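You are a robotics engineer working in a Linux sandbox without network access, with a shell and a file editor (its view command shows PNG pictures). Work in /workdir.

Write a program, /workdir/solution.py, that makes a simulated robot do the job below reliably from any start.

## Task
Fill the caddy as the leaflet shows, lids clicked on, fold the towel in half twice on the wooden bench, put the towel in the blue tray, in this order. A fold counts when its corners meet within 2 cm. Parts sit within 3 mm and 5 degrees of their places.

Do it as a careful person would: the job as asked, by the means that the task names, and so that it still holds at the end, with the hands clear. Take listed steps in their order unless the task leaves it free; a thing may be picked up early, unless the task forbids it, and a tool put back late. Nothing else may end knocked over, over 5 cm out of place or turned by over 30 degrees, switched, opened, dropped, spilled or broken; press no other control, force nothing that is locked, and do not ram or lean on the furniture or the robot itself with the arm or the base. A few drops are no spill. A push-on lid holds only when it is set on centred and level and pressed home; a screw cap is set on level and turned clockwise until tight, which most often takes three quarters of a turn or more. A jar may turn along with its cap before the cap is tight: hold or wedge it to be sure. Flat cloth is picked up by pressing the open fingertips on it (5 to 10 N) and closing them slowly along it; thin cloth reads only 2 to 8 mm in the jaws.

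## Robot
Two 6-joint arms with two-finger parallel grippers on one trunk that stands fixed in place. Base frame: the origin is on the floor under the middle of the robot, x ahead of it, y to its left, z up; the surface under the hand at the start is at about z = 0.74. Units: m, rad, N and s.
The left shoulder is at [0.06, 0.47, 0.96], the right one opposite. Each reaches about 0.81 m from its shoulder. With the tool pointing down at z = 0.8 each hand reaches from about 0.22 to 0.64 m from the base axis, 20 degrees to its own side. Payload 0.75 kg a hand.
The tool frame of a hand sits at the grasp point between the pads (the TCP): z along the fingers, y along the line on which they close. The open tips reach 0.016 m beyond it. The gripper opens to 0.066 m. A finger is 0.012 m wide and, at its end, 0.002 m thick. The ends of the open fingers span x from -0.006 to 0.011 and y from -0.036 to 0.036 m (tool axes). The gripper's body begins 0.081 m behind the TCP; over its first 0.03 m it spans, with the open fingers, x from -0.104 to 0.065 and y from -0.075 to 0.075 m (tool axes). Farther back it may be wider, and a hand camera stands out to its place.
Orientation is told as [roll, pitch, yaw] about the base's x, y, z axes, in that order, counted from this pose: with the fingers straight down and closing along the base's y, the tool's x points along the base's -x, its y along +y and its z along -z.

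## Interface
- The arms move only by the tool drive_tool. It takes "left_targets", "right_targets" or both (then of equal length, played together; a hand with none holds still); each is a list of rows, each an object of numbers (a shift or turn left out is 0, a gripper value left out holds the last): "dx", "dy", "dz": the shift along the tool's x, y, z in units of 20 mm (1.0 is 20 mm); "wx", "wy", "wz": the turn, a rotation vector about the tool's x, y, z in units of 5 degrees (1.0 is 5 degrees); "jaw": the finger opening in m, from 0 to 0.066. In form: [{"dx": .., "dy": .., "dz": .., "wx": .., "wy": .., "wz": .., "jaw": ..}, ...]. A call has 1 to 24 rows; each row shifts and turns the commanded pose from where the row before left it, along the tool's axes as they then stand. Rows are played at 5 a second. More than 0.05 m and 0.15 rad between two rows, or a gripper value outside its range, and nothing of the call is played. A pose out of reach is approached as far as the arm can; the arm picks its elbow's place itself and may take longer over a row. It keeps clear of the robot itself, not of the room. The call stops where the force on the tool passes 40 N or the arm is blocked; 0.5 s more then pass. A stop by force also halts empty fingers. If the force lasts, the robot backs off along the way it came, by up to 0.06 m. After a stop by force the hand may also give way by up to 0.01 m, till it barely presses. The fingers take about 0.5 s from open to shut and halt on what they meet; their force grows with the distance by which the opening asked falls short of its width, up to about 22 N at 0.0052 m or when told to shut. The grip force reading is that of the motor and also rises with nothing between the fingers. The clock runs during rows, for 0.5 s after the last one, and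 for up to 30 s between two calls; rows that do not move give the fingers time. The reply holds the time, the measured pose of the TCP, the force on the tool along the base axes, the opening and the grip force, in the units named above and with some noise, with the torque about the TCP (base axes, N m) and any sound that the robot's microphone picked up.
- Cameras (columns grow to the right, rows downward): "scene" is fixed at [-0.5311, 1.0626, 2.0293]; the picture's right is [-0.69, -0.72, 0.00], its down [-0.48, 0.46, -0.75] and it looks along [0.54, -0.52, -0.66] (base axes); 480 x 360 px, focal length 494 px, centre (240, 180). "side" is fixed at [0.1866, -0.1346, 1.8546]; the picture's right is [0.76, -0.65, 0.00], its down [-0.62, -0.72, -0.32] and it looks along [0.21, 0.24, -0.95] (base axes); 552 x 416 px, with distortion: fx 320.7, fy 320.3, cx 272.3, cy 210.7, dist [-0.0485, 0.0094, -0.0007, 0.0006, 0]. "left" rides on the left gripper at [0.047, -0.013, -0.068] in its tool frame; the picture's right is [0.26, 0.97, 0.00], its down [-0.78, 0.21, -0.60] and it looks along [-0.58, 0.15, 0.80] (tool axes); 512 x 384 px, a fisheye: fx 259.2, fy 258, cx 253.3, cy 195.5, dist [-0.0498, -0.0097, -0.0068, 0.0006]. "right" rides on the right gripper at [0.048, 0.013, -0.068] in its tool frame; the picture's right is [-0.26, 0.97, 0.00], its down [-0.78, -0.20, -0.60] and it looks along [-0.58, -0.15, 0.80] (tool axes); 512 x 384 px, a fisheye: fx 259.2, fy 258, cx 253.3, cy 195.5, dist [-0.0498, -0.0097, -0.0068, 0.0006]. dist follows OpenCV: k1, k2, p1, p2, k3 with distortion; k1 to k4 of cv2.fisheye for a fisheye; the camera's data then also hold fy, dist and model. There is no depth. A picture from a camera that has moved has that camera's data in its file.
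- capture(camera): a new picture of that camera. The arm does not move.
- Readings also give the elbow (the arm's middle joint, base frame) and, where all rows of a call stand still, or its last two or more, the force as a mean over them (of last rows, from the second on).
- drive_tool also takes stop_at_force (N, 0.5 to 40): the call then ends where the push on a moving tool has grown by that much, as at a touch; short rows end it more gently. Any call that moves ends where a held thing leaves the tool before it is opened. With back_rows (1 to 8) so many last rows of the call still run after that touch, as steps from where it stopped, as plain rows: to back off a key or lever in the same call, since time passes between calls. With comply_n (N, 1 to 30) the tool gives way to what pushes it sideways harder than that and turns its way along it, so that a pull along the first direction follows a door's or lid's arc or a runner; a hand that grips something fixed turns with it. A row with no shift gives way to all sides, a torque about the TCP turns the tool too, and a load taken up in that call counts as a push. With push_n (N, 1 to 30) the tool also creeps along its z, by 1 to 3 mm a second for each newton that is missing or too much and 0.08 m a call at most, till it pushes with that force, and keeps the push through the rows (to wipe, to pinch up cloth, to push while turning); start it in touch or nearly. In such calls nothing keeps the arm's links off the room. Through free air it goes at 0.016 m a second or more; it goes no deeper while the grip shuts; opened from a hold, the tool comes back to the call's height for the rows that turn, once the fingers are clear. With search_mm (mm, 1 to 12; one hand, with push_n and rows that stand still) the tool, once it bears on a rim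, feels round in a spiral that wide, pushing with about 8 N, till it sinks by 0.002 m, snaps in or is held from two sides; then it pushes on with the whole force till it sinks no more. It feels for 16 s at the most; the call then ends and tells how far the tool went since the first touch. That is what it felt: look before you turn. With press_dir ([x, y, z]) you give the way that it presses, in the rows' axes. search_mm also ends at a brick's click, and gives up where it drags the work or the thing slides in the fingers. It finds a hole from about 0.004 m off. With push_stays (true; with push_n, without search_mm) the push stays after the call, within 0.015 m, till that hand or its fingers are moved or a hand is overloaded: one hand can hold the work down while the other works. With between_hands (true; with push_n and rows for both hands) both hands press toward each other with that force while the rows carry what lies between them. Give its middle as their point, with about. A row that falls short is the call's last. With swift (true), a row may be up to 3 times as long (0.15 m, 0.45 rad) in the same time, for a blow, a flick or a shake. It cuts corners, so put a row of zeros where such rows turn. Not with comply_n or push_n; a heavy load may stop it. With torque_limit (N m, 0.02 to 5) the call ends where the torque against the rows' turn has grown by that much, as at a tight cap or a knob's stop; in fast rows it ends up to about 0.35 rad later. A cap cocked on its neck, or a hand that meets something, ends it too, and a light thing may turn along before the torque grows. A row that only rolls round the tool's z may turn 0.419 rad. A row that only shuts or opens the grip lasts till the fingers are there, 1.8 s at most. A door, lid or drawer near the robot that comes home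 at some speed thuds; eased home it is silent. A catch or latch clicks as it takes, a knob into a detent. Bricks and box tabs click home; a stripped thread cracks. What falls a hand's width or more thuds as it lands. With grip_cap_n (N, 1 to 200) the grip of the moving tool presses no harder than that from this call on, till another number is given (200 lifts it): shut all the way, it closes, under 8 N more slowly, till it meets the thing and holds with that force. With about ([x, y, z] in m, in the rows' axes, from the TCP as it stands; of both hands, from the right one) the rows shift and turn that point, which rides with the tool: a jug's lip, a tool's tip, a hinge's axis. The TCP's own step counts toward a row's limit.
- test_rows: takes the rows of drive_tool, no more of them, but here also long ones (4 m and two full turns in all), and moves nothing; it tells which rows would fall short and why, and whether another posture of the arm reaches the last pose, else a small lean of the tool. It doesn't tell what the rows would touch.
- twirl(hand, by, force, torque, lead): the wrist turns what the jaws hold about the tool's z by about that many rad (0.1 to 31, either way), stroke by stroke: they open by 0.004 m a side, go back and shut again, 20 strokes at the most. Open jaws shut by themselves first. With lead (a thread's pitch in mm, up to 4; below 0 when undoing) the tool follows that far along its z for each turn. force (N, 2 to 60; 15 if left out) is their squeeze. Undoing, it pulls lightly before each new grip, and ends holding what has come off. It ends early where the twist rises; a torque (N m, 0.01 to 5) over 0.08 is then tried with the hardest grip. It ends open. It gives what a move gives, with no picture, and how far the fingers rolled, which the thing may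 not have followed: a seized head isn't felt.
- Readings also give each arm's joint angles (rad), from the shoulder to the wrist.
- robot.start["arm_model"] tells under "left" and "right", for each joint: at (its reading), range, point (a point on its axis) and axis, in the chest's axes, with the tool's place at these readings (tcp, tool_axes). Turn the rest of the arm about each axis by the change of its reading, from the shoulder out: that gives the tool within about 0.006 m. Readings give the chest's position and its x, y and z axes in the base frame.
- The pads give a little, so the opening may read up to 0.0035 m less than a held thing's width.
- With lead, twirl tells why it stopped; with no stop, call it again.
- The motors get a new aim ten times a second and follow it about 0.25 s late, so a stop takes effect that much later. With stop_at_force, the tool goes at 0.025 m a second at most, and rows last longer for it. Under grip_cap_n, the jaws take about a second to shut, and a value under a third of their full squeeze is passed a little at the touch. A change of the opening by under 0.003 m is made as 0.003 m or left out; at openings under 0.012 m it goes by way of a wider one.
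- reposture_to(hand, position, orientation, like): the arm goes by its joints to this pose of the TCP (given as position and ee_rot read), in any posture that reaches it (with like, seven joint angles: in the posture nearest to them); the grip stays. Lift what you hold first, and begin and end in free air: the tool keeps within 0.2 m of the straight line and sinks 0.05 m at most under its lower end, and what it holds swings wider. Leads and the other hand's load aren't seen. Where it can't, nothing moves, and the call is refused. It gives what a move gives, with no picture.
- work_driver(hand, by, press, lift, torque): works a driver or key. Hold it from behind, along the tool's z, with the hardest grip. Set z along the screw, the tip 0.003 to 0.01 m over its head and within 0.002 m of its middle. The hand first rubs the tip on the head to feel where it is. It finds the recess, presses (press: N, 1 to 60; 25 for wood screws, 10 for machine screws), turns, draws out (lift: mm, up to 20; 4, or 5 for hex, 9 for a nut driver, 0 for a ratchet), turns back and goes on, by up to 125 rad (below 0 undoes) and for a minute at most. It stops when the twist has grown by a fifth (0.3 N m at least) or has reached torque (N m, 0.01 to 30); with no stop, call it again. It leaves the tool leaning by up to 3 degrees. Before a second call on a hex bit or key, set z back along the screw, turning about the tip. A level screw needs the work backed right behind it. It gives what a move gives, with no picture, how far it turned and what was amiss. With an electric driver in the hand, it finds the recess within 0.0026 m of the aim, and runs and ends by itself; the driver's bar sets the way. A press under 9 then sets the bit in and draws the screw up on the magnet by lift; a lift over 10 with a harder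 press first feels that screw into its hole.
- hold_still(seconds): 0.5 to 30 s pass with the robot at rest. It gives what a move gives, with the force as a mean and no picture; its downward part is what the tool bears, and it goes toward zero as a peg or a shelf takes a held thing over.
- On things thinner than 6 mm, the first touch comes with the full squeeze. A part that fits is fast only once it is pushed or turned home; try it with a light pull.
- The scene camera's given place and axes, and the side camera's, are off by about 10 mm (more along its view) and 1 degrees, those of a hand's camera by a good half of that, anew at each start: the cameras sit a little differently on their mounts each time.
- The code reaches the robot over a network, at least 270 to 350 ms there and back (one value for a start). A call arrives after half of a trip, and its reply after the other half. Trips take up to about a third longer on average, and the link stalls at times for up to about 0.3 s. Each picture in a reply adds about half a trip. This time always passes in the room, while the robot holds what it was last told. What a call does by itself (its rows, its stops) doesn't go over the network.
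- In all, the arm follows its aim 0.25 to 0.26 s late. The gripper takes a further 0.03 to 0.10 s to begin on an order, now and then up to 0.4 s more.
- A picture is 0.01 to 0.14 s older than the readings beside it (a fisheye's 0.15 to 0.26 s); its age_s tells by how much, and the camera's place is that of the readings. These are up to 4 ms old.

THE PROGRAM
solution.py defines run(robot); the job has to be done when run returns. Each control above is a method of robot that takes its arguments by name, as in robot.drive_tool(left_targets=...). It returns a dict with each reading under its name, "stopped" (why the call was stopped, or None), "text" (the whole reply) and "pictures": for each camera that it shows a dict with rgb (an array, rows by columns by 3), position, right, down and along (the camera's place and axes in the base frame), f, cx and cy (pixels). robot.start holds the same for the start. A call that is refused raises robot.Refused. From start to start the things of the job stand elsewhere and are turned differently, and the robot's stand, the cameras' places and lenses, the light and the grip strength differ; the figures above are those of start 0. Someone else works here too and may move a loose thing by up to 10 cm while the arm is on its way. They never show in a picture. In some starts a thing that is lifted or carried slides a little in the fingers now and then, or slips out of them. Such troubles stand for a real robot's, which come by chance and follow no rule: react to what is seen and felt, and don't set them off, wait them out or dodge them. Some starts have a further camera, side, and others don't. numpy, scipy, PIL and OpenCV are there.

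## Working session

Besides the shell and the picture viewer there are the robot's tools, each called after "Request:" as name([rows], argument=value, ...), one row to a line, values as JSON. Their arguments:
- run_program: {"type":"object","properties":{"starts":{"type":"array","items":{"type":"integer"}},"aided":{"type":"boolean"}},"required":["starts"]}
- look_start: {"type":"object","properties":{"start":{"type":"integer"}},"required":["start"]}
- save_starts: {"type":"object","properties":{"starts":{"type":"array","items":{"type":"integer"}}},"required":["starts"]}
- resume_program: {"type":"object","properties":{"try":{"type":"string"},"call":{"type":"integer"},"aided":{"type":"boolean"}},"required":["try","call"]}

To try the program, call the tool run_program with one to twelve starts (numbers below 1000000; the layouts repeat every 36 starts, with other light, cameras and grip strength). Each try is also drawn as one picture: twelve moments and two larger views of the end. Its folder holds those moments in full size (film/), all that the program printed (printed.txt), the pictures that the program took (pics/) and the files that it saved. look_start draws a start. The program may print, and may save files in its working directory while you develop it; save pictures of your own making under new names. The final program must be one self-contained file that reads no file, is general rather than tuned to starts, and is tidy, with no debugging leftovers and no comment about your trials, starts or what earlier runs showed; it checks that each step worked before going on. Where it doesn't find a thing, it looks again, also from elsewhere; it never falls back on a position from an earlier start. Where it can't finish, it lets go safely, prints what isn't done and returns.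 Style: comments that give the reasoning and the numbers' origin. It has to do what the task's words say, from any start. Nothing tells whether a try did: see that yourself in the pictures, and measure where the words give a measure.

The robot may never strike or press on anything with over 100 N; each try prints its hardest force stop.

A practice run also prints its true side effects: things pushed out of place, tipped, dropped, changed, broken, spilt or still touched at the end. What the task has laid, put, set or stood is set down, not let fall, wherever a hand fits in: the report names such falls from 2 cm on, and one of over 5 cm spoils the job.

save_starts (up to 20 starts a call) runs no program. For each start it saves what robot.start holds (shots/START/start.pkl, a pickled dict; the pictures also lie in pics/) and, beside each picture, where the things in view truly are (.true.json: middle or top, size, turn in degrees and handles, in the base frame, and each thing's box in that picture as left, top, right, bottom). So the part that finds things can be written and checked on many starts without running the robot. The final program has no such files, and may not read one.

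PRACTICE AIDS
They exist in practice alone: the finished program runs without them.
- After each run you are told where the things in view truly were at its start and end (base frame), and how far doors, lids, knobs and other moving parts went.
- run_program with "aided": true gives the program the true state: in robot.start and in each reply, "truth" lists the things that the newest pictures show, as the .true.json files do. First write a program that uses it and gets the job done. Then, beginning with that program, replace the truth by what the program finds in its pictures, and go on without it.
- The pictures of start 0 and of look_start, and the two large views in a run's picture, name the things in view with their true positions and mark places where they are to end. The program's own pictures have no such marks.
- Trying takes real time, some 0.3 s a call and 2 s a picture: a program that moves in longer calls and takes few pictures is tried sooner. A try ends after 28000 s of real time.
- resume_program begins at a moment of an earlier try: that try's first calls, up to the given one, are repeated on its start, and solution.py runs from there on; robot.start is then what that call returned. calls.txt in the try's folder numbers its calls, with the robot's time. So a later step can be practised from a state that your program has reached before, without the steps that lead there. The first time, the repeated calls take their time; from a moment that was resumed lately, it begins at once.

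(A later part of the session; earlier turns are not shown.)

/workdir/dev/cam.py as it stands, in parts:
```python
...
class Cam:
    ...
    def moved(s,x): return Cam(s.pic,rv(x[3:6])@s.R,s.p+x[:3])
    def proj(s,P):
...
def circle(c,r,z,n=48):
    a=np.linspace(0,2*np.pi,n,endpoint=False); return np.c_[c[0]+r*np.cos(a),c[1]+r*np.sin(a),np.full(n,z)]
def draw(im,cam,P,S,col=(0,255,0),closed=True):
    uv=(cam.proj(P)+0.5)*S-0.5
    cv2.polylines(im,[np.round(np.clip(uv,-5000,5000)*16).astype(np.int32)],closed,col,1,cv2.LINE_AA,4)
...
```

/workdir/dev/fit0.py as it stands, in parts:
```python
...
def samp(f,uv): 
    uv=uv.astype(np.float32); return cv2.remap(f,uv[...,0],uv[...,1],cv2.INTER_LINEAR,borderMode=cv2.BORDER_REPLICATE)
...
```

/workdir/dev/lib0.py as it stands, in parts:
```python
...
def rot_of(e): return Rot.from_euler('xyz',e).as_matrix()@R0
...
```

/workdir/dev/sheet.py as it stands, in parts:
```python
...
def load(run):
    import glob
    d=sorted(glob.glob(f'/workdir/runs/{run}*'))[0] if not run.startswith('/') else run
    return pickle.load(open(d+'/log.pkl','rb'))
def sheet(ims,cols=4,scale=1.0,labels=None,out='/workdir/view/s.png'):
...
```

```bash
cd /workdir; cat dev/fit0.py; cat dev/sheet.py; cat solution.py; cat shots/0/pics/000_left.true.json | head -c 3000
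```

```text
from cam import *
from scipy.optimize import least_squares
from scipy import ndimage as ndi
G=dict(pitch=0.031,hole=0.021,half=0.066,lidr=0.0155,lidh=0.034,bluer=0.0205,blueh=0.014,body=0.02)
def ring(c,r,z,a):
    P=np.c_[c[0]+r*np.cos(a),c[1]+r*np.sin(a),np.full(len(a),z)]; T=np.c_[-np.sin(a),np.cos(a),0*a]; return P,T
def sil(c,r,z0,z1,eye,n=6):
    d=eye[:2]-c[:2]; L=np.linalg.norm(d); a0=math.atan2(d[1],d[0]); da=math.acos(min(1,r/L)); P=[]
    for s in(-1,1):
        a=a0+s*da; P.append(np.c_[np.full(n,c[0]+r*math.cos(a)),np.full(n,c[1]+r*math.sin(a)),np.linspace(z0,z1,n)])
    P=np.vstack(P); return P,np.tile([0,0,1.],(len(P),1)),a0,da
def model(truth,eye,g=G):
    out=[]
    for t in truth:
        n=t['name']
        if n=='topping caddy':
            c=np.array(t['centre']); R=Rz(math.radians(t['yaw']))
            for k in range(4):
                Rk=R@Rz(k*np.pi/2); s=np.linspace(-0.052,0.052,14)
                out.append((np.c_[np.full(14,g['half']),s,np.full(14,0.015)]@Rk.T+c,np.tile(Rk[:,1],(14,1))))
                out.append(ring(c+Rk@[g['pitch'],g['pitch'],0],g['hole'],0.77,np.linspace(0,6.283,24,endpoint=False)))
        elif 'lid' in n:
            c=np.array(t['centre']); r,h=(g['lidr'],g['lidh']) if 'bottle' in n else (g['bluer'],g['blueh'])
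            P,T,a0,da=sil(c,r,0.744,0.74+h-0.003,eye,4); out.append((P,T))
            out.append(ring(c,r,0.74+h,a0+np.linspace(da,2*np.pi-da,14)))
            out.append(ring(c,r,0.74,a0+np.linspace(-da,da,8)))
        elif 'bottle' in n or 'shaker' in n:
            c=np.array(t['centre']); P,T,a0,da=sil(c,g['body'],0.744,0.81 if 'bottle' in n else 0.785,eye,10); out.append((P,T))
            out.append(ring(c,g['body'],0.74,a0+np.linspace(-da,da,8)))
        elif n=='wooden bench':
            c=np.array(t['top']); w,d=t['size']
            out.append((np.c_[np.full(40,c[0]-d/2),c[1]+np.linspace(-w/2,w/2,40),np.full(40,0.74)],np.tile([0,1.,0],(40,1))))
            out.append((np.c_[c[0]+np.linspace(-d/2,d/2-0.05,30),np.full(30,c[1]+w/2),np.full(30,0.74)],np.tile([1,0.,0],(30,1))))
    return np.vstack([o[0] for o in out]),np.vstack([o[1] for o in out])
def prep(rgb):
    f=rgb.astype(np.float32); m=f.mean(-1,keepdims=True); f=m+(f-m)*2.0
    dark=cv2.GaussianBlur(rgb,(0,0),1.5).max(-1)<38
    dark=cv2.morphologyEx(dark.astype(np.uint8),cv2.MORPH_OPEN,np.ones((5,5)))
    n,lab,st,_=cv2.connectedComponentsWithStats(dark); big=np.isin(lab,[i for i in range(1,n) if st[i,4]>3000])
    return f,cv2.dilate(big.astype(np.uint8),np.ones((7,7)))>0
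def normals(cam,P,T):
    uv=cam.proj(P); t=cam.proj(P+T*1e-3)-uv; t/=np.linalg.norm(t,axis=1,keepdims=True)+1e-12; return uv,np.c_[t[:,1],-t[:,0]]
def samp(f,uv): 
    uv=uv.astype(np.float32); return cv2.remap(f,uv[...,0],uv[...,1],cv2.INTER_LINEAR,borderMode=cv2.BORDER_REPLICATE)
def inside(uv,mask):
    ok=(uv[:,0]>3)&(uv[:,0]<mask.shape[1]-4)&(uv[:,1]>3)&(uv[:,1]<mask.shape[0]-4)
    i=np.clip(np.round(uv).astype(int),0,[mask.shape[1]-1,mask.shape[0]-1]); return ok&~mask[i[:,1],i[:,0]]
def search(f,uv,n,K):
    s=np.arange(-K-1.5,K+1.51,0.5); pr=samp(f,uv[:,None]+n[:,None]*s[None,:,None])
    g=np.linalg.norm(pr[:,4:]-pr[:,:-4],axis=-1); s=s[2:-2]
    k=np.argmax((g*np.exp(-0.5*(s/K)**2))[:,1:-1],1)+1; i=np.arange(len(k))
    a,b,c=g[i,k-1],g[i,k],g[i,k+1]; ok=(b>=a)&(b>=c)&(b>8)
    return s[k]+0.5*np.clip(0.5*(a-c)/(a-2*b+c-1e-9),-1,1),ok
def coarse(cam,truth,f,mask,span=6,step=1.0):
    P,T=model(truth,cam.p); fb=cv2.GaussianBlur(f,(0,0),2.0)
    uv,n=normals(cam,P,T); best=(-1,None)
    J=np.stack([(cam.moved(np.eye(6)[3+k]*1e-3).proj(P)-uv)/1e-3 for k in range(3)],-1)
    r=np.radians(np.arange(-span,span+0.1,step)); W=np.stack(np.meshgrid(r,r,r),-1).reshape(-1,3)
    U=uv[None]+np.einsum('nij,wj->wni',J,W)
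    g=np.linalg.norm(samp(fb,U+n*2)-samp(fb,U-n*2),axis=-1); ok=inside(U.reshape(-1,2),mask).reshape(g.shape)
    sc=(np.sqrt(g)*ok).sum(1)/(ok.sum(1)+30); return cam.moved(np.r_[0,0,0,W[np.argmax(sc)]])
def refine(cam,truth,f,mask,Ks=(6,4,3,2,2),g=G):
    f=cv2.GaussianBlur(f,(0,0),0.6); c0=cam
    for K in Ks:
        P,T=model(truth,cam.p,g); uv,n=normals(cam,P,T); d,ok=search(f,uv,n,K); ok&=inside(uv,mask)
        tgt=uv+n*d[:,None]
        def res(x): return np.r_[((cam.moved(x).proj(P[ok])-tgt[ok])*n[ok]).sum(1),(cam.p+x[:3]-c0.p)/0.02]
        s=least_squares(res,np.zeros(6),loss='cauchy',f_scale=K/5,x_scale=1e-3); cam=cam.moved(s.x)
    cam.obs=(ok,tgt,n); r=res(s.x*0)[:-3]
    return cam,(np.abs(r)<1).sum(),inside(uv,mask).sum(),np.median(np.abs(r))
def solve(pic,g=G):
    f,mask=prep(pic['rgb']); cam=coarse(Cam(pic),pic['truth'],f,mask); return refine(cam,pic['truth'],f,mask,g=g)
import sys,pickle,cv2,numpy as np
def load(run):
    import glob
    d=sorted(glob.glob(f'/workdir/runs/{run}*'))[0] if not run.startswith('/') else run
    return pickle.load(open(d+'/log.pkl','rb'))
def sheet(ims,cols=4,scale=1.0,labels=None,out='/workdir/view/s.png'):
    H=max(i.shape[0] for i in ims); W=max(i.shape[1] for i in ims); L=[]
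    for k,im in enumerate(ims):
        c=np.zeros((H,W,3),np.uint8); c[:im.shape[0],:im.shape[1]]=im
        c=cv2.resize(c,None,fx=scale,fy=scale,interpolation=cv2.INTER_CUBIC if scale>1 else cv2.INTER_AREA)
        if labels: cv2.putText(c,str(labels[k]),(4,18),0,0.6,(0,255,0),2)
        L.append(c)
    while len(L)%cols: L.append(L[0]*0)
    cv2.imwrite(out,np.vstack([np.hstack(L[i:i+cols]) for i in range(0,len(L),cols)])[:,:,::-1])
if __name__=='__main__':
    L=load(sys.argv[1]); idx=eval(sys.argv[2]) if len(sys.argv)>2 else range(len(L['pics']))
    idx=[i for i in idx if i<len(L['pics'])]
    sheet([L['pics'][i]['rgb'] for i in idx],int(sys.argv[3]) if len(sys.argv)>3 else 4,float(sys.argv[4]) if len(sys.argv)>4 else 1,[f"{i} {L['pics'][i]['tag']}" for i in idx])
import sys; sys.path.insert(0,'/workdir/dev')
from lib0 import *
D=math.radians
def run(robot):
    b=Bot(robot); quiet(); n=startno(); h='left'; rng=np.random.default_rng(1)
    def sh(tag): 
        p,R=b.pose(h); c=b.cmd[h]; print(tag,b.last['t'],'cmd',((c[0]-P)*1000).round(1),'meas',((p-P)*1000).round(1),np.degrees(logR(R@R0.T)).round(2),b.last['left_contact_force'])
    try:
        P=np.array([0.35,0.38,0.90]); b.go(h,P,tool_R(),still=2); sh('start')
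        if n==0:
            for ax in range(3):
                for d in [1]*5+[-1]*10+[1]*5:
                    b.go(h,b.cmd[h][0]+np.eye(3)[ax]*d*0.0015,still=1); sh(ax)
        if n==36:
            for k in range(14):
                v=rng.normal(size=3); v*=0.03/np.linalg.norm(v); b.go(h,P+v,still=1); b.go(h,P,still=1); sh('raw')
                A=[0.008,0.012][k%2]; u=np.array([0.5,0.8,1.0]); w=np.radians([1.5,1.5,1.5]); m=[10,16][k//7]
                L=[(P+u*A*(1-i/m)*(-1)**(i//2),rv(w*(1-i/m)*(-1)**(i//2))@R0) for i in range(m+1)]
                b.play({h:L}); sh(f'dither {A} {m}')
        if n==72:
            for k in range(10):
                v=rng.normal(size=3); v*=0.03/np.linalg.norm(v); b.go(h,P+v,still=1); b.go(h,P,still=1); sh('raw')
                b.play({h:b.line(h,[(P+[0.008,0.008,0.015],None),(P,None),(P,None)],step=0.008)}); sh('approach')
            b.play({h:[b.cmd[h]]*20}); sh('still'); b.call('hold_still',seconds=5); sh('hold')
        if n==108:
            for k in range(8):
                v=rng.normal(size=3); v*=0.03/np.linalg.norm(v); b.go(h,P+v,tool_R(),still=1); b.go(h,P,still=1); sh('raw')
                for i in range(5):
                    p,R=b.pose(h); c=b.cmd[h]; b.go(h,c[0]+(P-p),R0@R.T@c[1],still=1); sh('   loop')
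    finally: b.save()
{"time_s": 0.0, "things": [{"name": "topping caddy", "centre": [0.378, 0.372, 0.755], "size": [0.132, 0.132, 0.03], "yaw": -93.0, "tilt": 0, "foot_top_z": [0.74, 0.77], "box": [156, 46, 295, 180]}, {"name": "syrup bottle", "centre": [0.579, 0.334, 0.799], "size": [0.04, 0.04, 0.118], "yaw": -173.0, "tilt": 0, "foot_top_z": [0.74, 0.858], "box": [142, 209, 185, 277]}, {"name": "oil bottle", "centre": [0.547, 0.628, 0.799], "size": [0.04, 0.04, 0.118], "yaw": -78.0, "tilt": 0, "foot_top_z": [0.74, 0.858], "box": [322, 238, 359, 305]}, {"name": "sugar shaker", "centre": [0.42, 0.554, 0.772], "size": [0.04, 0.04, 0.064], "yaw": -99.0, "tilt": 0, "foot_top_z": [0.74, 0.804], "box": [323, 167, 353, 215]}, {"name": "cocoa shaker", "centre": [0.645, 0.557, 0.772], "size": [0.04, 0.04, 0.064], "yaw": 7.0, "tilt": 0, "foot_top_z": [0.74, 0.804], "box": [269, 266, 293, 304]}, {"name": "bottle lid", "centre": [0.398, 0.484, 0.757], "size": [0.031, 0.031, 0.034], "yaw": -155.0, "tilt": 0, "foot_top_z": [0.74, 0.774], "box": [288, 139, 315, 172]}, {"name": "bottle lid", "centre": [0.356, 0.554, 0.757], "size": [0.031, 0.031, 0.034], "yaw": 43.0, "tilt": 0, "foot_top_z": [0.74, 0.774], "box": [346, 130, 376, 164]}, {"name": "shaker lid", "centre": [0.754, 0.345, 0.747], "size": [0.041, 0.041, 0.014], "yaw": -170.0, "tilt": 0, "foot_top_z": [0.74, 0.754], "box": [156, 270, 178, 287]}, {"name": "shaker lid", "centre": [0.609, 0.406, 0.747], "size": [0.041, 0.041, 0.014], "yaw": -11.0, "tilt": 0, "foot_top_z": [0.74, 0.754], "box": [194, 233, 219, 255]}, {"name": "towel", "centre": [0.452, 0.054, 0.741], "corners": [[0.286, -0.179, 0.741], [0.604, -0.183, 0.741], [0.611, 0.279, 0.741], [0.294, 0.282, 0.743]], "top_z": 0.743, "own_corners": [[0.286, -0.179, 0.741], [0.604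, -0.183, 0.741], [0.611, 0.279, 0.741], [0.294, 0.282, 0.743]], "lies_open": 1.0, "box": [-13, -38, 191, 182]}, {"name": "wooden bench", "top": [0.56, 0.05, 0.74], "size": [1.28, 0.66], "yaw": -90.0}, {"name": "blue tray", "top": [0.415, -0.315, 0.745], "size": [0.206, 0.276], "yaw": -90.0}, {"name": "blue tray", "centre": [0.415, -0.315, 0.755], "size": [0.216, 0.286, 0.03], "yaw": -90.0, "tilt": 0, "foot_top_z": [0.74, 0.77], "box": [-10, 133, -6, 146]}]}
```

View /workdir/start0/pics/000_scene.png

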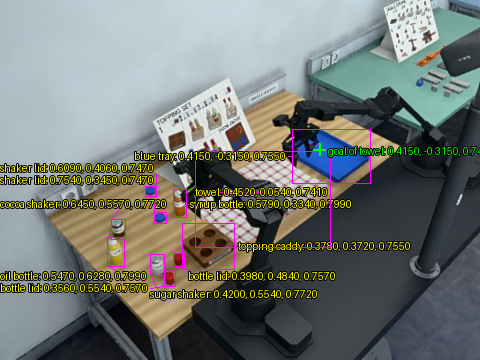

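```bash
cd /workdir; python3 - <<'E'
import sys; sys.path.insert(0,'dev')
from sheet import *
L=load('006_start0')
for i,p in enumerate(L['pics']): print(i,p['tag'],p['reading']['left_position'],p['reading']['left_ee_rot'])
E
python3 dev/sheet.py 006_start0 'range(20)' 4 0.9
```

```text
0  [0.5422, 0.3442, 0.8553] [0.0, -0.7, -0.253]
1  [0.5804, 0.3337, 0.8985] [0.0, -0.269, -0.258]
2  [0.6162, 0.5538, 0.8245] [-0.005, -0.786, 0.159]
3  [0.6459, 0.556, 0.8412] [-0.005, -0.345, 0.152]
4  [0.5919, 0.4094, 0.7927] [-0.002, -0.524, -0.11]
5  [0.4218, 0.5526, 0.8419] [-0.009, -0.005, 0.236]
6  [0.4013, 0.4838, 0.8149] [-0.007, -0.007, 0.047]
7  [0.3517, 0.3808, 0.8244] [0.0, -0.012, -0.297]
8  [0.3048, 0.3945, 0.8222] [-0.002, -0.271, -0.295]
9  [0.2978, 0.4981, 0.9949] [-0.012, 0.005, -0.002]
10  [0.297, 0.4987, 0.9962] [-0.011, 0.011, -0.003]
```

View /workdir/view/s.png

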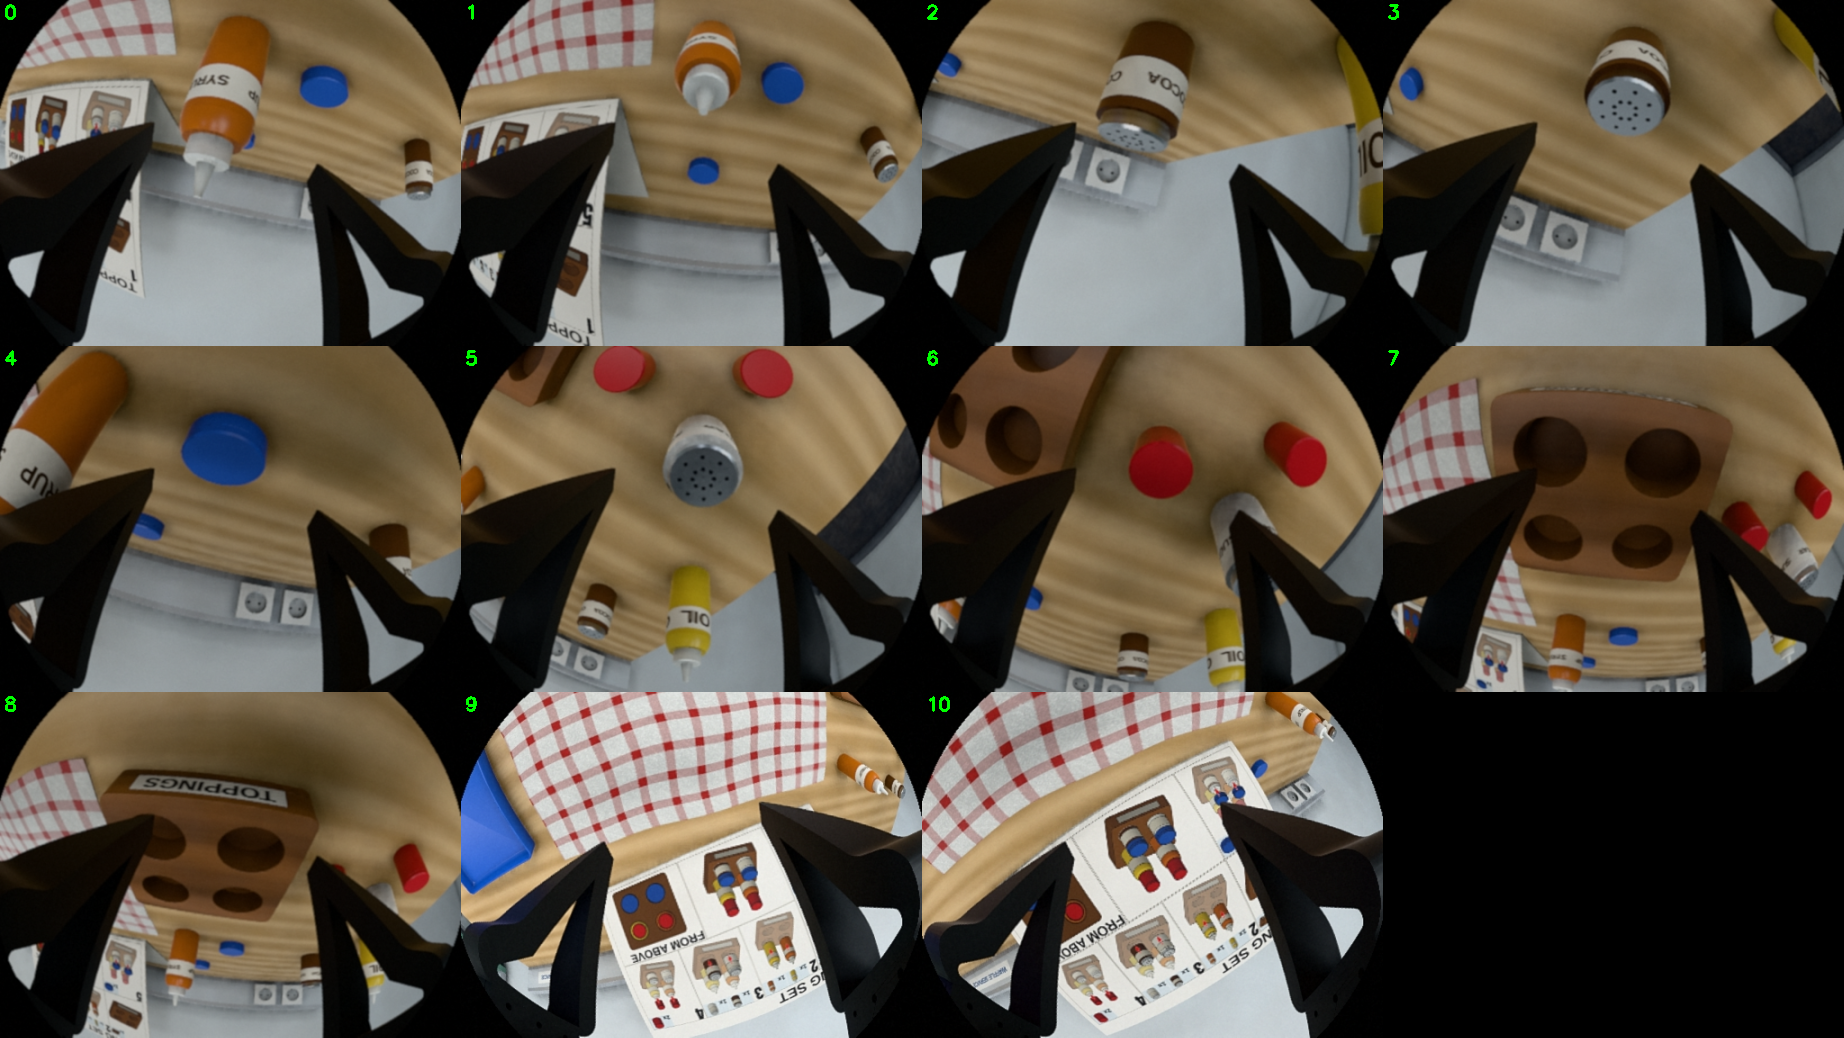

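```bash
cd /workdir; python3 - <<'E'
import sys; sys.path.insert(0,'dev')
from sheet import *
L=load('005_start1')
for i,p in enumerate(L['pics']): print(i,p['cam'],p['tag'],p['reading']['left_position'],p['reading']['left_ee_rot'],p['reading']['left_opening'])
print(L['start']['arm_model']['left'])
ims=[]
for p in [L['pics'][0]]+L['pics'][-2:]:
    g=(255*(p['rgb']/255.)**0.55).astype(np.uint8)
    ims.append(g[90:290,90:420])
L=load('006_start0'); ims.append((255*(L['pics'][4]['rgb']/255.)**0.55).astype(np.uint8)[90:290,90:420])
sheet(ims,2,2.8)
E
```

```text
0 left  [0.329, 0.4225, 1.0757] [0.002, 0.012, 0.002] 0.066
1 left  [0.4174, 0.4183, 1.0482] [0.04, 0.258, 0.002] 0.066
2 left  [0.4976, 0.417, 0.9992] [0.022, 0.182, 0.002] 0.066
3 left  [0.3024, 0.3828, 0.9787] [0.0, 0.0, 0.0] 0.066
4 left  [0.3009, 0.3808, 0.9788] [0.002, -0.002, 0.873] 0.066
5 left  [0.3007, 0.3809, 0.9787] [0.002, 0.002, -0.859] 0.066
6 left  [0.4187, 0.303, 0.9791] [0.0, -0.005, 1.395] 0.066
7 left  [0.5179, 0.3787, 0.9787] [0.0, -0.003, 2.608] 0.066
8 left  [0.452, 0.4971, 0.9756] [-0.005, 0.012, 0.003] 0.066
9 left  [0.4496, 0.5176, 0.9765] [-0.005, -0.005, -1.567] 0.066
10 left  [0.5998, 0.4517, 0.9789] [-0.009, -0.004, -1.569] 0.066
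11 left  [0.6025, 0.4532, 0.9695] [-0.011, -0.155, 0.003] 0.066
12 left  [0.4011, 0.4524, 0.9579] [-0.021, -0.342, 0.007] 0.066
13 left  [0.3272, 0.4229, 1.0761] [0.003, 0.009, 0.004] 0.066
14 left  [0.3082, 0.4056, 0.9232] [-0.002, -0.012, 0.005] 0.066
15 left  [0.3088, 0.4054, 0.9033] [-0.01, -0.009, 0.691] 0.066
16 left  [0.2889, 0.3861, 0.9004] [0.0, -0.007, 0.016] 0.066
17 left  [0.2985, 0.3824, 0.9756] [0.005, 0.005, 0.014] 0.066
18 left  [0.2987, 0.3822, 0.9761] [0.005, 0.005, 0.007] 0.04
19 left  [0.2987, 0.3822, 0.9767] [0.005, 0.005, 0.007] 0.0
{'at': [0.07732, -0.12462, 0.0, 1.94465, -0.0014, 1.34111, 0.07662], 'range': [[-3.05433, 3.05433], [-1.81514, 1.22173], [0.0, 0.0], [0.03491, 3.10669], [-3.05433, 3.05433], [-1.8326, 2.19911], [-3.05433, 3.05433]], 'point': [[0.06, 0.47, -0.048], [0.06, 0.47, 0.0], [0.06, 0.47, 0.0], [0.0817, 0.4683, 0.3051], [0.275, 0.4533, 0.2558], [0.3716, 0.4458, 0.2311], [0.3696, 0.4461, 0.1264]], 'axis': [[0.0, 0.0, -1.0], [0.0773, 0.997, 0.0], [0.0, 0.0, 0.0], [0.0773, 0.997, 0.0], [-0.9662, 0.0749, 0.2465], [0.0776, 0.997, 0.0013], [0.0193, -0.0028, 0.9998]], 'slides': [False, False, False, False, False, False, False], 'tcp': [0.3678, 0.4464, 0.0314], 'tool_axes': [[-0.9998, 0.0002, 0.0185], [0.0003, 1.0, 0.0028], [-0.0185, 0.0028, -0.9998]]}
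```

View /workdir/view/s.png

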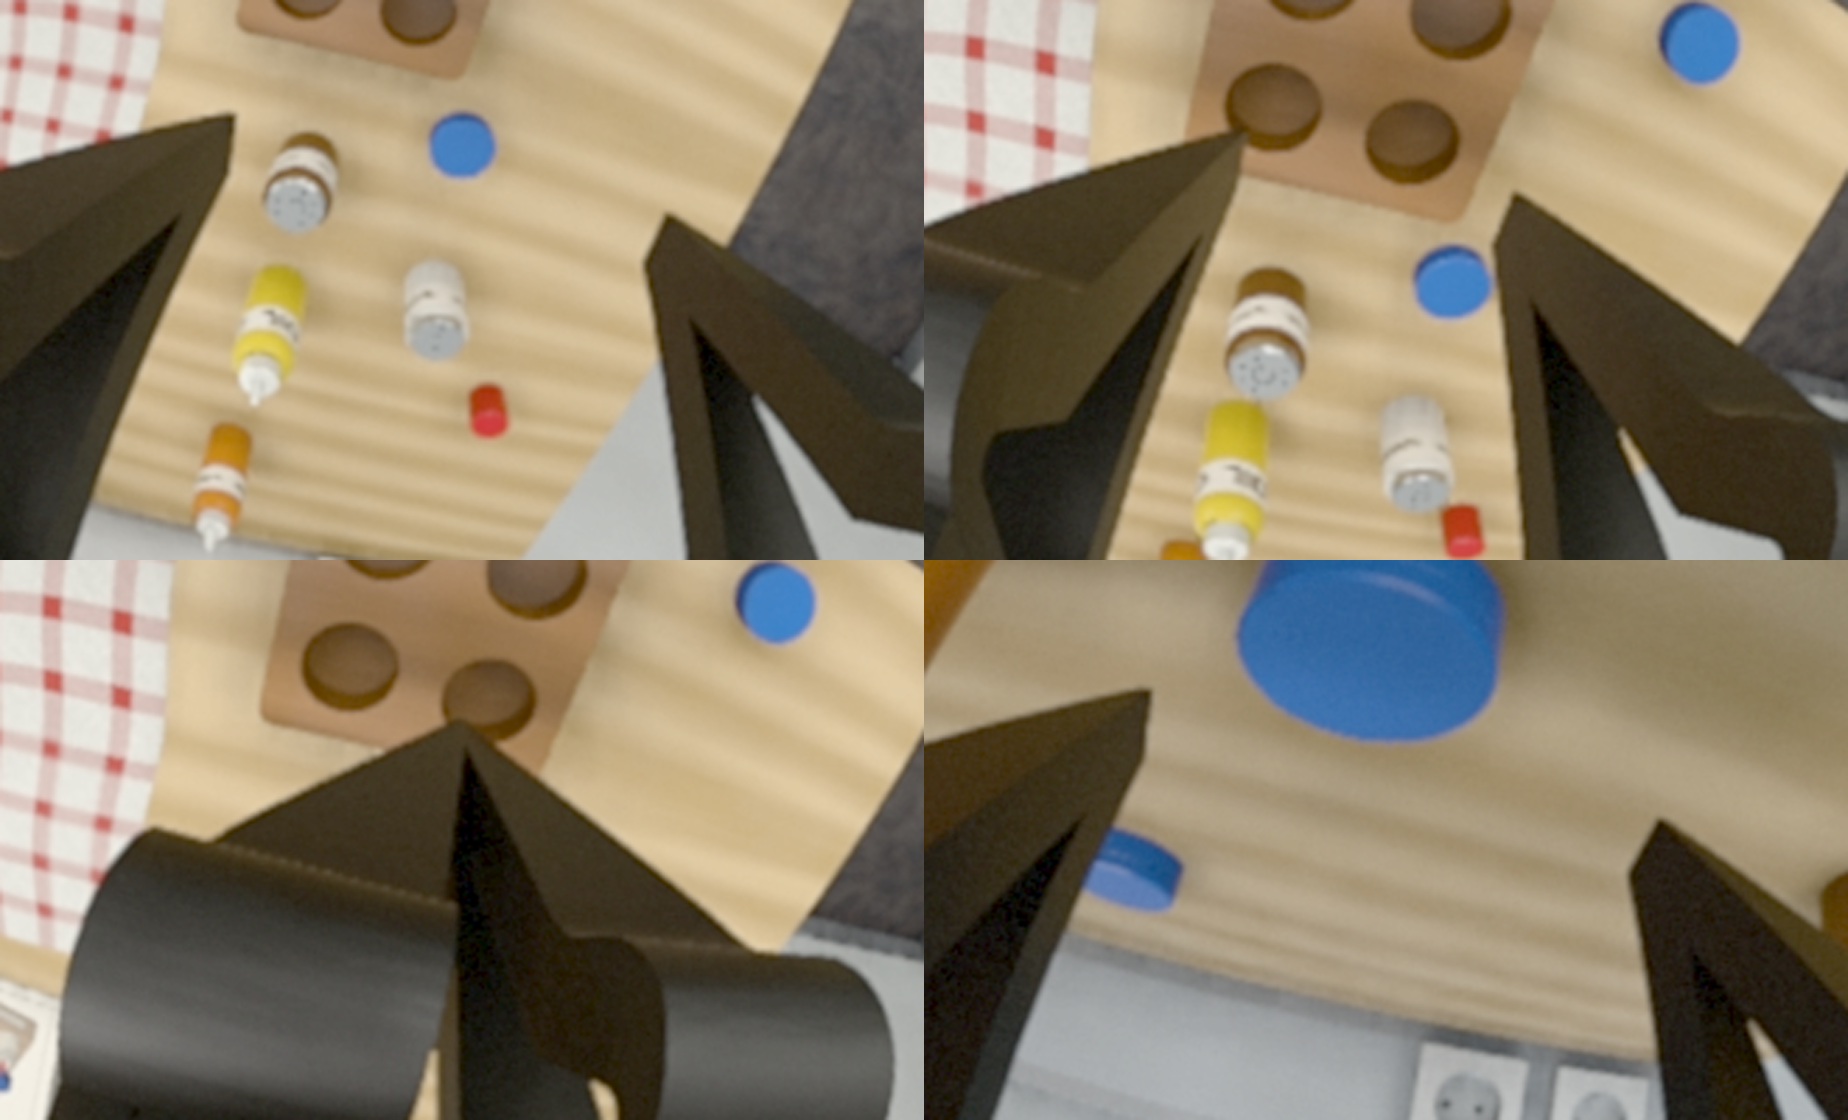

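```bash
cd /workdir; cat > dev/f1.py <<'E'
from cam import *
import pickle
from sheet import sheet
def tips(rgb):
    v=cv2.GaussianBlur(rgb.astype(np.float32),(0,0),0.7).max(-1)
    return v
ims=[]
for s in range(36):
    S=pickle.load(open(f'/workdir/shots/{s}/start.pkl','rb'))
    for h in('left','right'):
        c=Cam(S['pictures'][h]); p=np.array(S[h+'_position']); R=rot_of(S[h+'_ee_rot'])
        if s<8: print(s,h,(R.T@(c.p-p)*1000).round(1),(R.T@c.R).T.round(3).ravel(),S[h+'_opening'])
        im=(255*(c.rgb/255.)**0.6).astype(np.uint8); im=cv2.resize(im,None,fx=2,fy=2,interpolation=cv2.INTER_CUBIC)
        for y in(-1,1):
            draw(im,c,np.array([[0.006,y*0.033,0.016],[-0.006,y*0.033,0.016]])@R.T+p,2,closed=False)
        if s<12: ims.append(im[200:460,230:780])
sheet(ims,4,0.85)
E
cd dev; python3 f1.py
```

```text
0 left [ 47.4 -12.7 -68.6] [ 0.255  0.967  0.001 -0.776  0.205 -0.596 -0.576  0.151  0.803] 0.0661
0 right [ 46.2  12.7 -68.3] [-0.256  0.967  0.001 -0.776 -0.205 -0.597 -0.577 -0.153  0.802] 0.0661
1 left [ 47.8 -12.6 -68.2] [ 0.256  0.967  0.    -0.776  0.205 -0.597 -0.577  0.153  0.802] 0.066
1 right [ 46.7  13.8 -68.3] [-0.256  0.967 -0.001 -0.776 -0.206 -0.596 -0.576 -0.152  0.803] 0.066
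2 left [ 47.9 -12.6 -68.7] [ 0.256  0.967  0.    -0.776  0.205 -0.597 -0.577  0.152  0.802] 0.066
2 right [ 49.1  11.7 -67.2] [-0.255  0.967  0.001 -0.776 -0.204 -0.597 -0.577 -0.153  0.803] 0.066
3 left [ 47.2 -12.4 -68.6] [ 0.258  0.966 -0.    -0.776  0.207 -0.596 -0.576  0.154  0.803] 0.066
3 right [ 45.4  12.1 -68.1] [-0.256  0.967 -0.001 -0.776 -0.206 -0.596 -0.577 -0.151  0.803] 0.066
4 left [ 47.8 -12.6 -68.5] [ 0.257  0.966 -0.002 -0.776  0.205 -0.596 -0.576  0.155  0.803] 0.066
4 right [ 48.7  13.6 -68.4] [-0.254  0.967 -0.003 -0.777 -0.206 -0.595 -0.576 -0.149  0.804] 0.066
5 left [ 47.3 -12.5 -68.9] [ 0.255  0.967  0.    -0.778  0.205 -0.594 -0.575  0.152  0.804] 0.066
5 right [ 48.2  10.7 -69. ] [-0.257  0.966  0.002 -0.777 -0.205 -0.595 -0.574 -0.154  0.804] 0.066
6 left [ 47.7 -12.9 -68.6] [ 0.258  0.966 -0.002 -0.775  0.205 -0.597 -0.577  0.156  0.802] 0.066
6 right [ 48.7  13.7 -68.5] [-0.254  0.967 -0.002 -0.776 -0.205 -0.597 -0.577 -0.15   0.803] 0.066
7 left [ 47.3 -12.7 -68.3] [ 0.257  0.966  0.    -0.776  0.207 -0.596 -0.576  0.153  0.803] 0.0661
7 right [ 49.   12.  -68.4] [-0.255  0.967  0.001 -0.776 -0.204 -0.597 -0.577 -0.153  0.802] 0.0661
```

View /workdir/view/s.png

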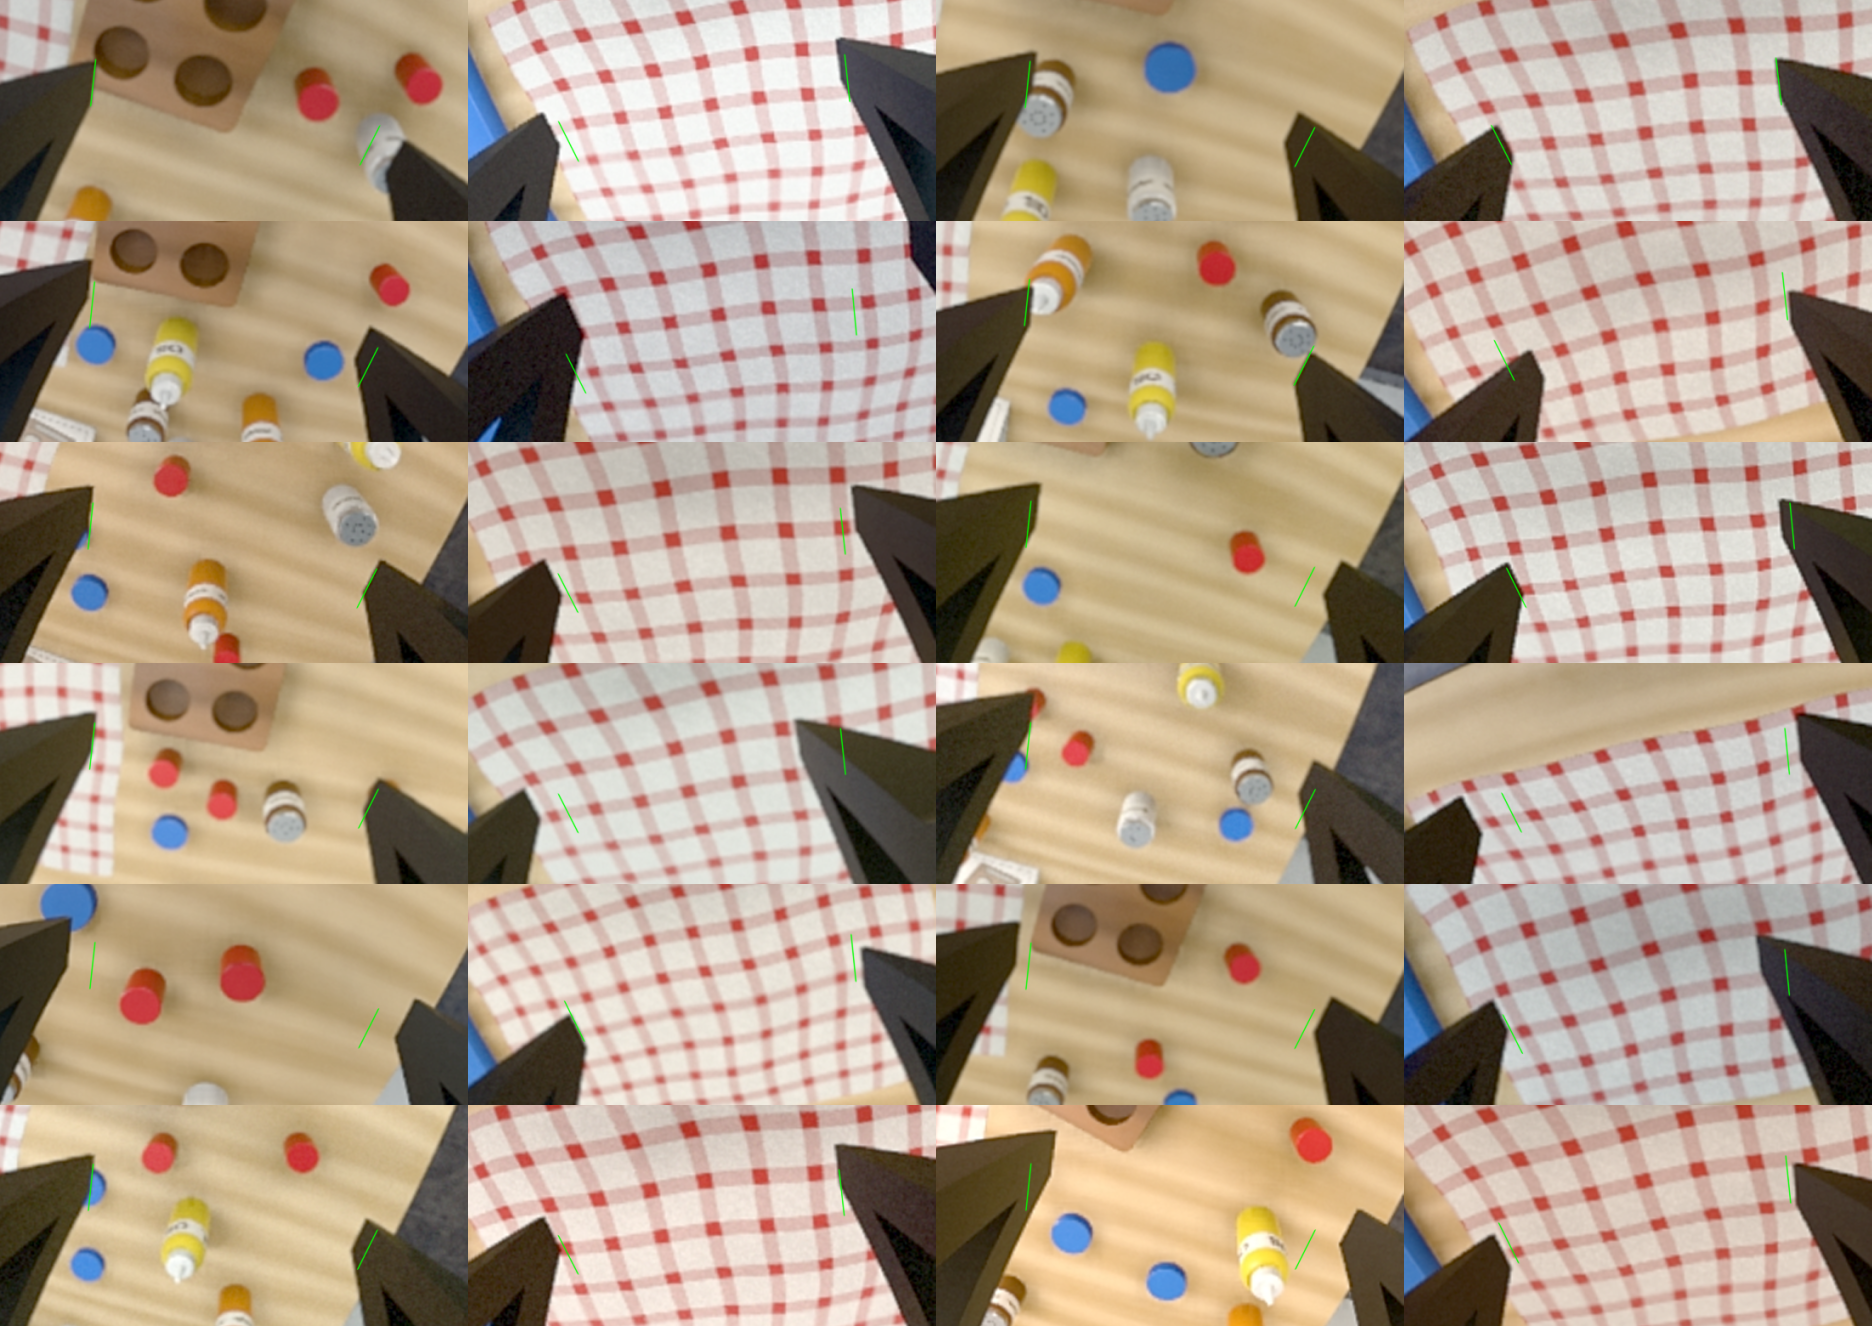

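```bash
cd /workdir; cat > dev/f2.py <<'E'
from cam import *
import pickle
from sheet import sheet
from scipy.optimize import least_squares
from scipy.sparse import lil_matrix
from fit0 import samp
# per picture: sub-pixel outline points of the three edges of each finger
def outline(rgb):
    v=cv2.GaussianBlur(rgb.astype(np.float32),(0,0),0.7).max(-1)
    bright=np.median(v[100:200,200:310]); dark=np.median(np.r_[v[230:260,40:70].ravel(),v[270:300,400:430].ravel()])
    m=(v<dark+0.33*(bright-dark)).astype(np.uint8); m=cv2.morphologyEx(m,cv2.MORPH_OPEN,np.ones((3,3)))
    out=[]
    for sg in(-1,1):
        mm=m.copy(); mm[:80]=0; mm[:,:100]=0; mm[:,420:]=0
        if sg<0: mm[:,256:]=0
        else: mm[:,:256]=0
        n,lab,st,_=cv2.connectedComponentsWithStats(mm); k=1+np.argmax(st[1:,4]); y,x=np.nonzero(lab==k)
        i=np.argmin(y+sg*x*0.5); out.append((x[i],y[i]))
    return v,np.array(out,float)
data=[]
for s in range(36):
    S=pickle.load(open(f'/workdir/shots/{s}/start.pkl','rb'))
    for h in('left','right'):
        c=Cam(S['pictures'][h]); p=np.array(S[h+'_position']); R=rot_of(S[h+'_ee_rot'])
        ct=Cam(c.pic,R.T@c.R,np.array([0.0475,-0.0126 if h=='left' else 0.0126,-0.0685]))
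        v,ap=outline(c.rgb); data.append(dict(s=s,h=h,c=ct,v=v,ap=ap))
def poly(g,sg):
    A=np.array([g[0],0.033+g[1],-0.014]); B=np.array([g[2],0.033+g[3],0.016]); B2=np.array([g[2],0.033,0.016]); C=np.array([g[4],0.033,0.016]); D=np.array([g[5],0.033+g[6],-0.014])
    t=np.linspace(0.1,0.9,10)[:,None]; t2=np.linspace(0.25,0.8,6)[:,None]
    P=np.vstack([B+(A-B)*t,B2+(C-B2)*t2,C+(D-C)*t]); T=np.vstack([np.tile(B-A,(10,1)),np.tile(C-B2,(6,1)),np.tile(D-C,(10,1))])
    m=np.array([1,sg,1]); return P*m,T*m/np.linalg.norm(T,axis=1,keepdims=True),B2*m
g=np.array([0.016,0.012,0.006,0.001,-0.005,-0.008,0.0])
X=np.zeros((len(data),6))
for i,d in enumerate(data):
    B=np.array([poly(g,sg)[2] for sg in(-1,1)])
    X[i,:3]=least_squares(lambda x:(d['c'].moved(np.r_[x,0,0,0]).proj(B)-d['ap']).ravel(),np.zeros(3),x_scale=1e-3).x
def pts(g): 
    a,b=poly(g,-1),poly(g,1); return np.vstack([a[0],b[0]]),np.vstack([a[1],b[1]]),np.r_[-np.ones(26),np.ones(26)]
for K in(14,8,4,2,2):
    P,T,sg=pts(g); obs=[]
    for i,d in enumerate(data):
        c=d['c'].moved(X[i]); uv=c.proj(P); t=c.proj(P+T*1e-3)-uv; t/=np.linalg.norm(t,axis=1,keepdims=True); n=np.c_[-t[:,1],t[:,0]]*sg[:,None]
        s=np.arange(-K-1.5,K+1.51,0.25); pr=samp(d['v'],uv[:,None]+n[:,None]*s[None,:,None]); gr=pr[:,6:]-pr[:,:-6]; s=s[3:-3]
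        gr=gr/(pr[:,:-6]+60)**0.3
        k=np.argmax(gr[:,1:-1],1)+1; j=np.arange(len(k)); a,b,cc=gr[j,k-1],gr[j,k],gr[j,k+1]
        obs.append((uv+n*(s[k]+0.25*np.clip(0.5*(a-cc)/(a-2*b+cc-1e-9),-1,1))[:,None],n))
    def res(z):
        P=pts(z[:7])[0]; Z=z[7:].reshape(-1,6)
        return np.concatenate([np.r_[((d['c'].moved(Z[i]).proj(P)-obs[i][0])*obs[i][1]).sum(1),Z[i,:3]/0.007*0.3,Z[i,3:]/0.008*0.3] for i,d in enumerate(data)])
    sp=lil_matrix((58*len(data),7+6*len(data))); sp[:,:7]=1
    for i in range(len(data)): sp[58*i:58*i+58,7+6*i:13+6*i]=1
    r=least_squares(res,np.r_[g,X.ravel()],jac_sparsity=sp,loss='soft_l1',f_scale=max(0.4,K/6),x_scale=1e-3,max_nfev=25); g=r.x[:7]; X=r.x[7:].reshape(-1,6)
    print(K,g*1000,np.median(np.abs(r.fun)))
print('mean',X.mean(0)*1000,'\nstd',X.std(0)*1000,'\nmax',np.abs(X).max(0)*1000)
print(np.median(r.fun.reshape(-1,58),0).round(2))
for i in range(8): print(data[i]['s'],data[i]['h'],X[i]*1000)
ims=[]
for i,d in enumerate(data[:24]):
    im=(255*(d['c'].rgb/255.)**0.6).astype(np.uint8); im=cv2.resize(im,None,fx=2,fy=2,interpolation=cv2.INTER_CUBIC)
    P=pts(g)[0]
    for Q in(P[:26],P[26:]):
        for u in d['c'].moved(X[i]).proj(Q): cv2.circle(im,tuple(np.round((u+.5)*2-.5).astype(int)),1,(0,255,0),-1)
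    ims.append(im[180:520,200:810])
sheet(ims,4,0.75)
E
cd dev; time python3 f2.py
```

```text
14 [17.2559 -2.9235  8.7806 -9.1361 -3.5569 -4.67   -1.4253] 0.5467527159333848
8 [ 18.6671  -0.6241  10.0859 -13.0133  -2.9457  -3.1269  -2.0756] 0.7641651133866989
4 [ 18.8007  -1.1602  10.333  -13.8948  -2.7884  -3.2288  -2.0472] 0.6630474343980378
2 [ 18.7758  -1.0926  10.3949 -13.9594  -2.668   -3.4835  -1.9422] 0.5682545259755105
2 [ 18.7345  -0.9196  10.4368 -13.9522  -2.601   -3.5953  -1.9019] 0.5626601605794939
mean [  34.9337    5.5012 -237.1488  -28.7322   -0.3285   -0.1108] 
std [ 373.6463   77.8392 2051.6081   41.8327   37.4413   27.0376] 
max [ 3181.9934   659.8891 17523.9833   133.5684   122.8262   119.2692]
[ 0.08 -0.34  0.15 -0.26 -0.09 -0.05 -0.15 -0.05  0.26  0.6  -0.08 -0.03 -0.11 -0.03  0.02  0.02  0.18  0.24  0.15  0.07  0.09 -0.13 -0.17 -0.05 -0.03  0.1   0.16  0.3   0.84  0.65  0.2  -0.22 -0.44
 -0.52 -0.03  0.24 -0.07  0.07  0.03  0.03  0.08  0.05 -0.42 -0.34 -0.33 -0.15 -0.15 -0.1   0.01  0.11  0.13  0.25 -0.19 -0.18  0.14 -1.24 -0.31  0.02]
0 left [ -2.532   -0.1091   6.8501  40.7818   3.8426 -26.0277]
0 right [ -1.7108  -1.9234   1.5303 -43.7464 -25.5996   3.5182]
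1 left [-23.8832  -7.2245   4.0529  28.4872 104.6685  12.0215]
1 right [  1.4723  -2.2666  -3.6817 -33.1367   8.0345   1.9478]
2 left [-17.0671 -19.5882  -5.7721  41.4749   6.2176 101.612 ]
2 right [-25.4589  -7.2626  24.2247 -43.3508  15.4512  32.9257]
3 left [ 3.4788  2.453  -3.1657 34.0174  0.2705 -3.3498]
3 right [  6.9449  -5.2798 -10.9019 -17.2753  22.5314   4.194 ]
real	0m26.964s
user	0m26.448s
sys	0m1.086s
```

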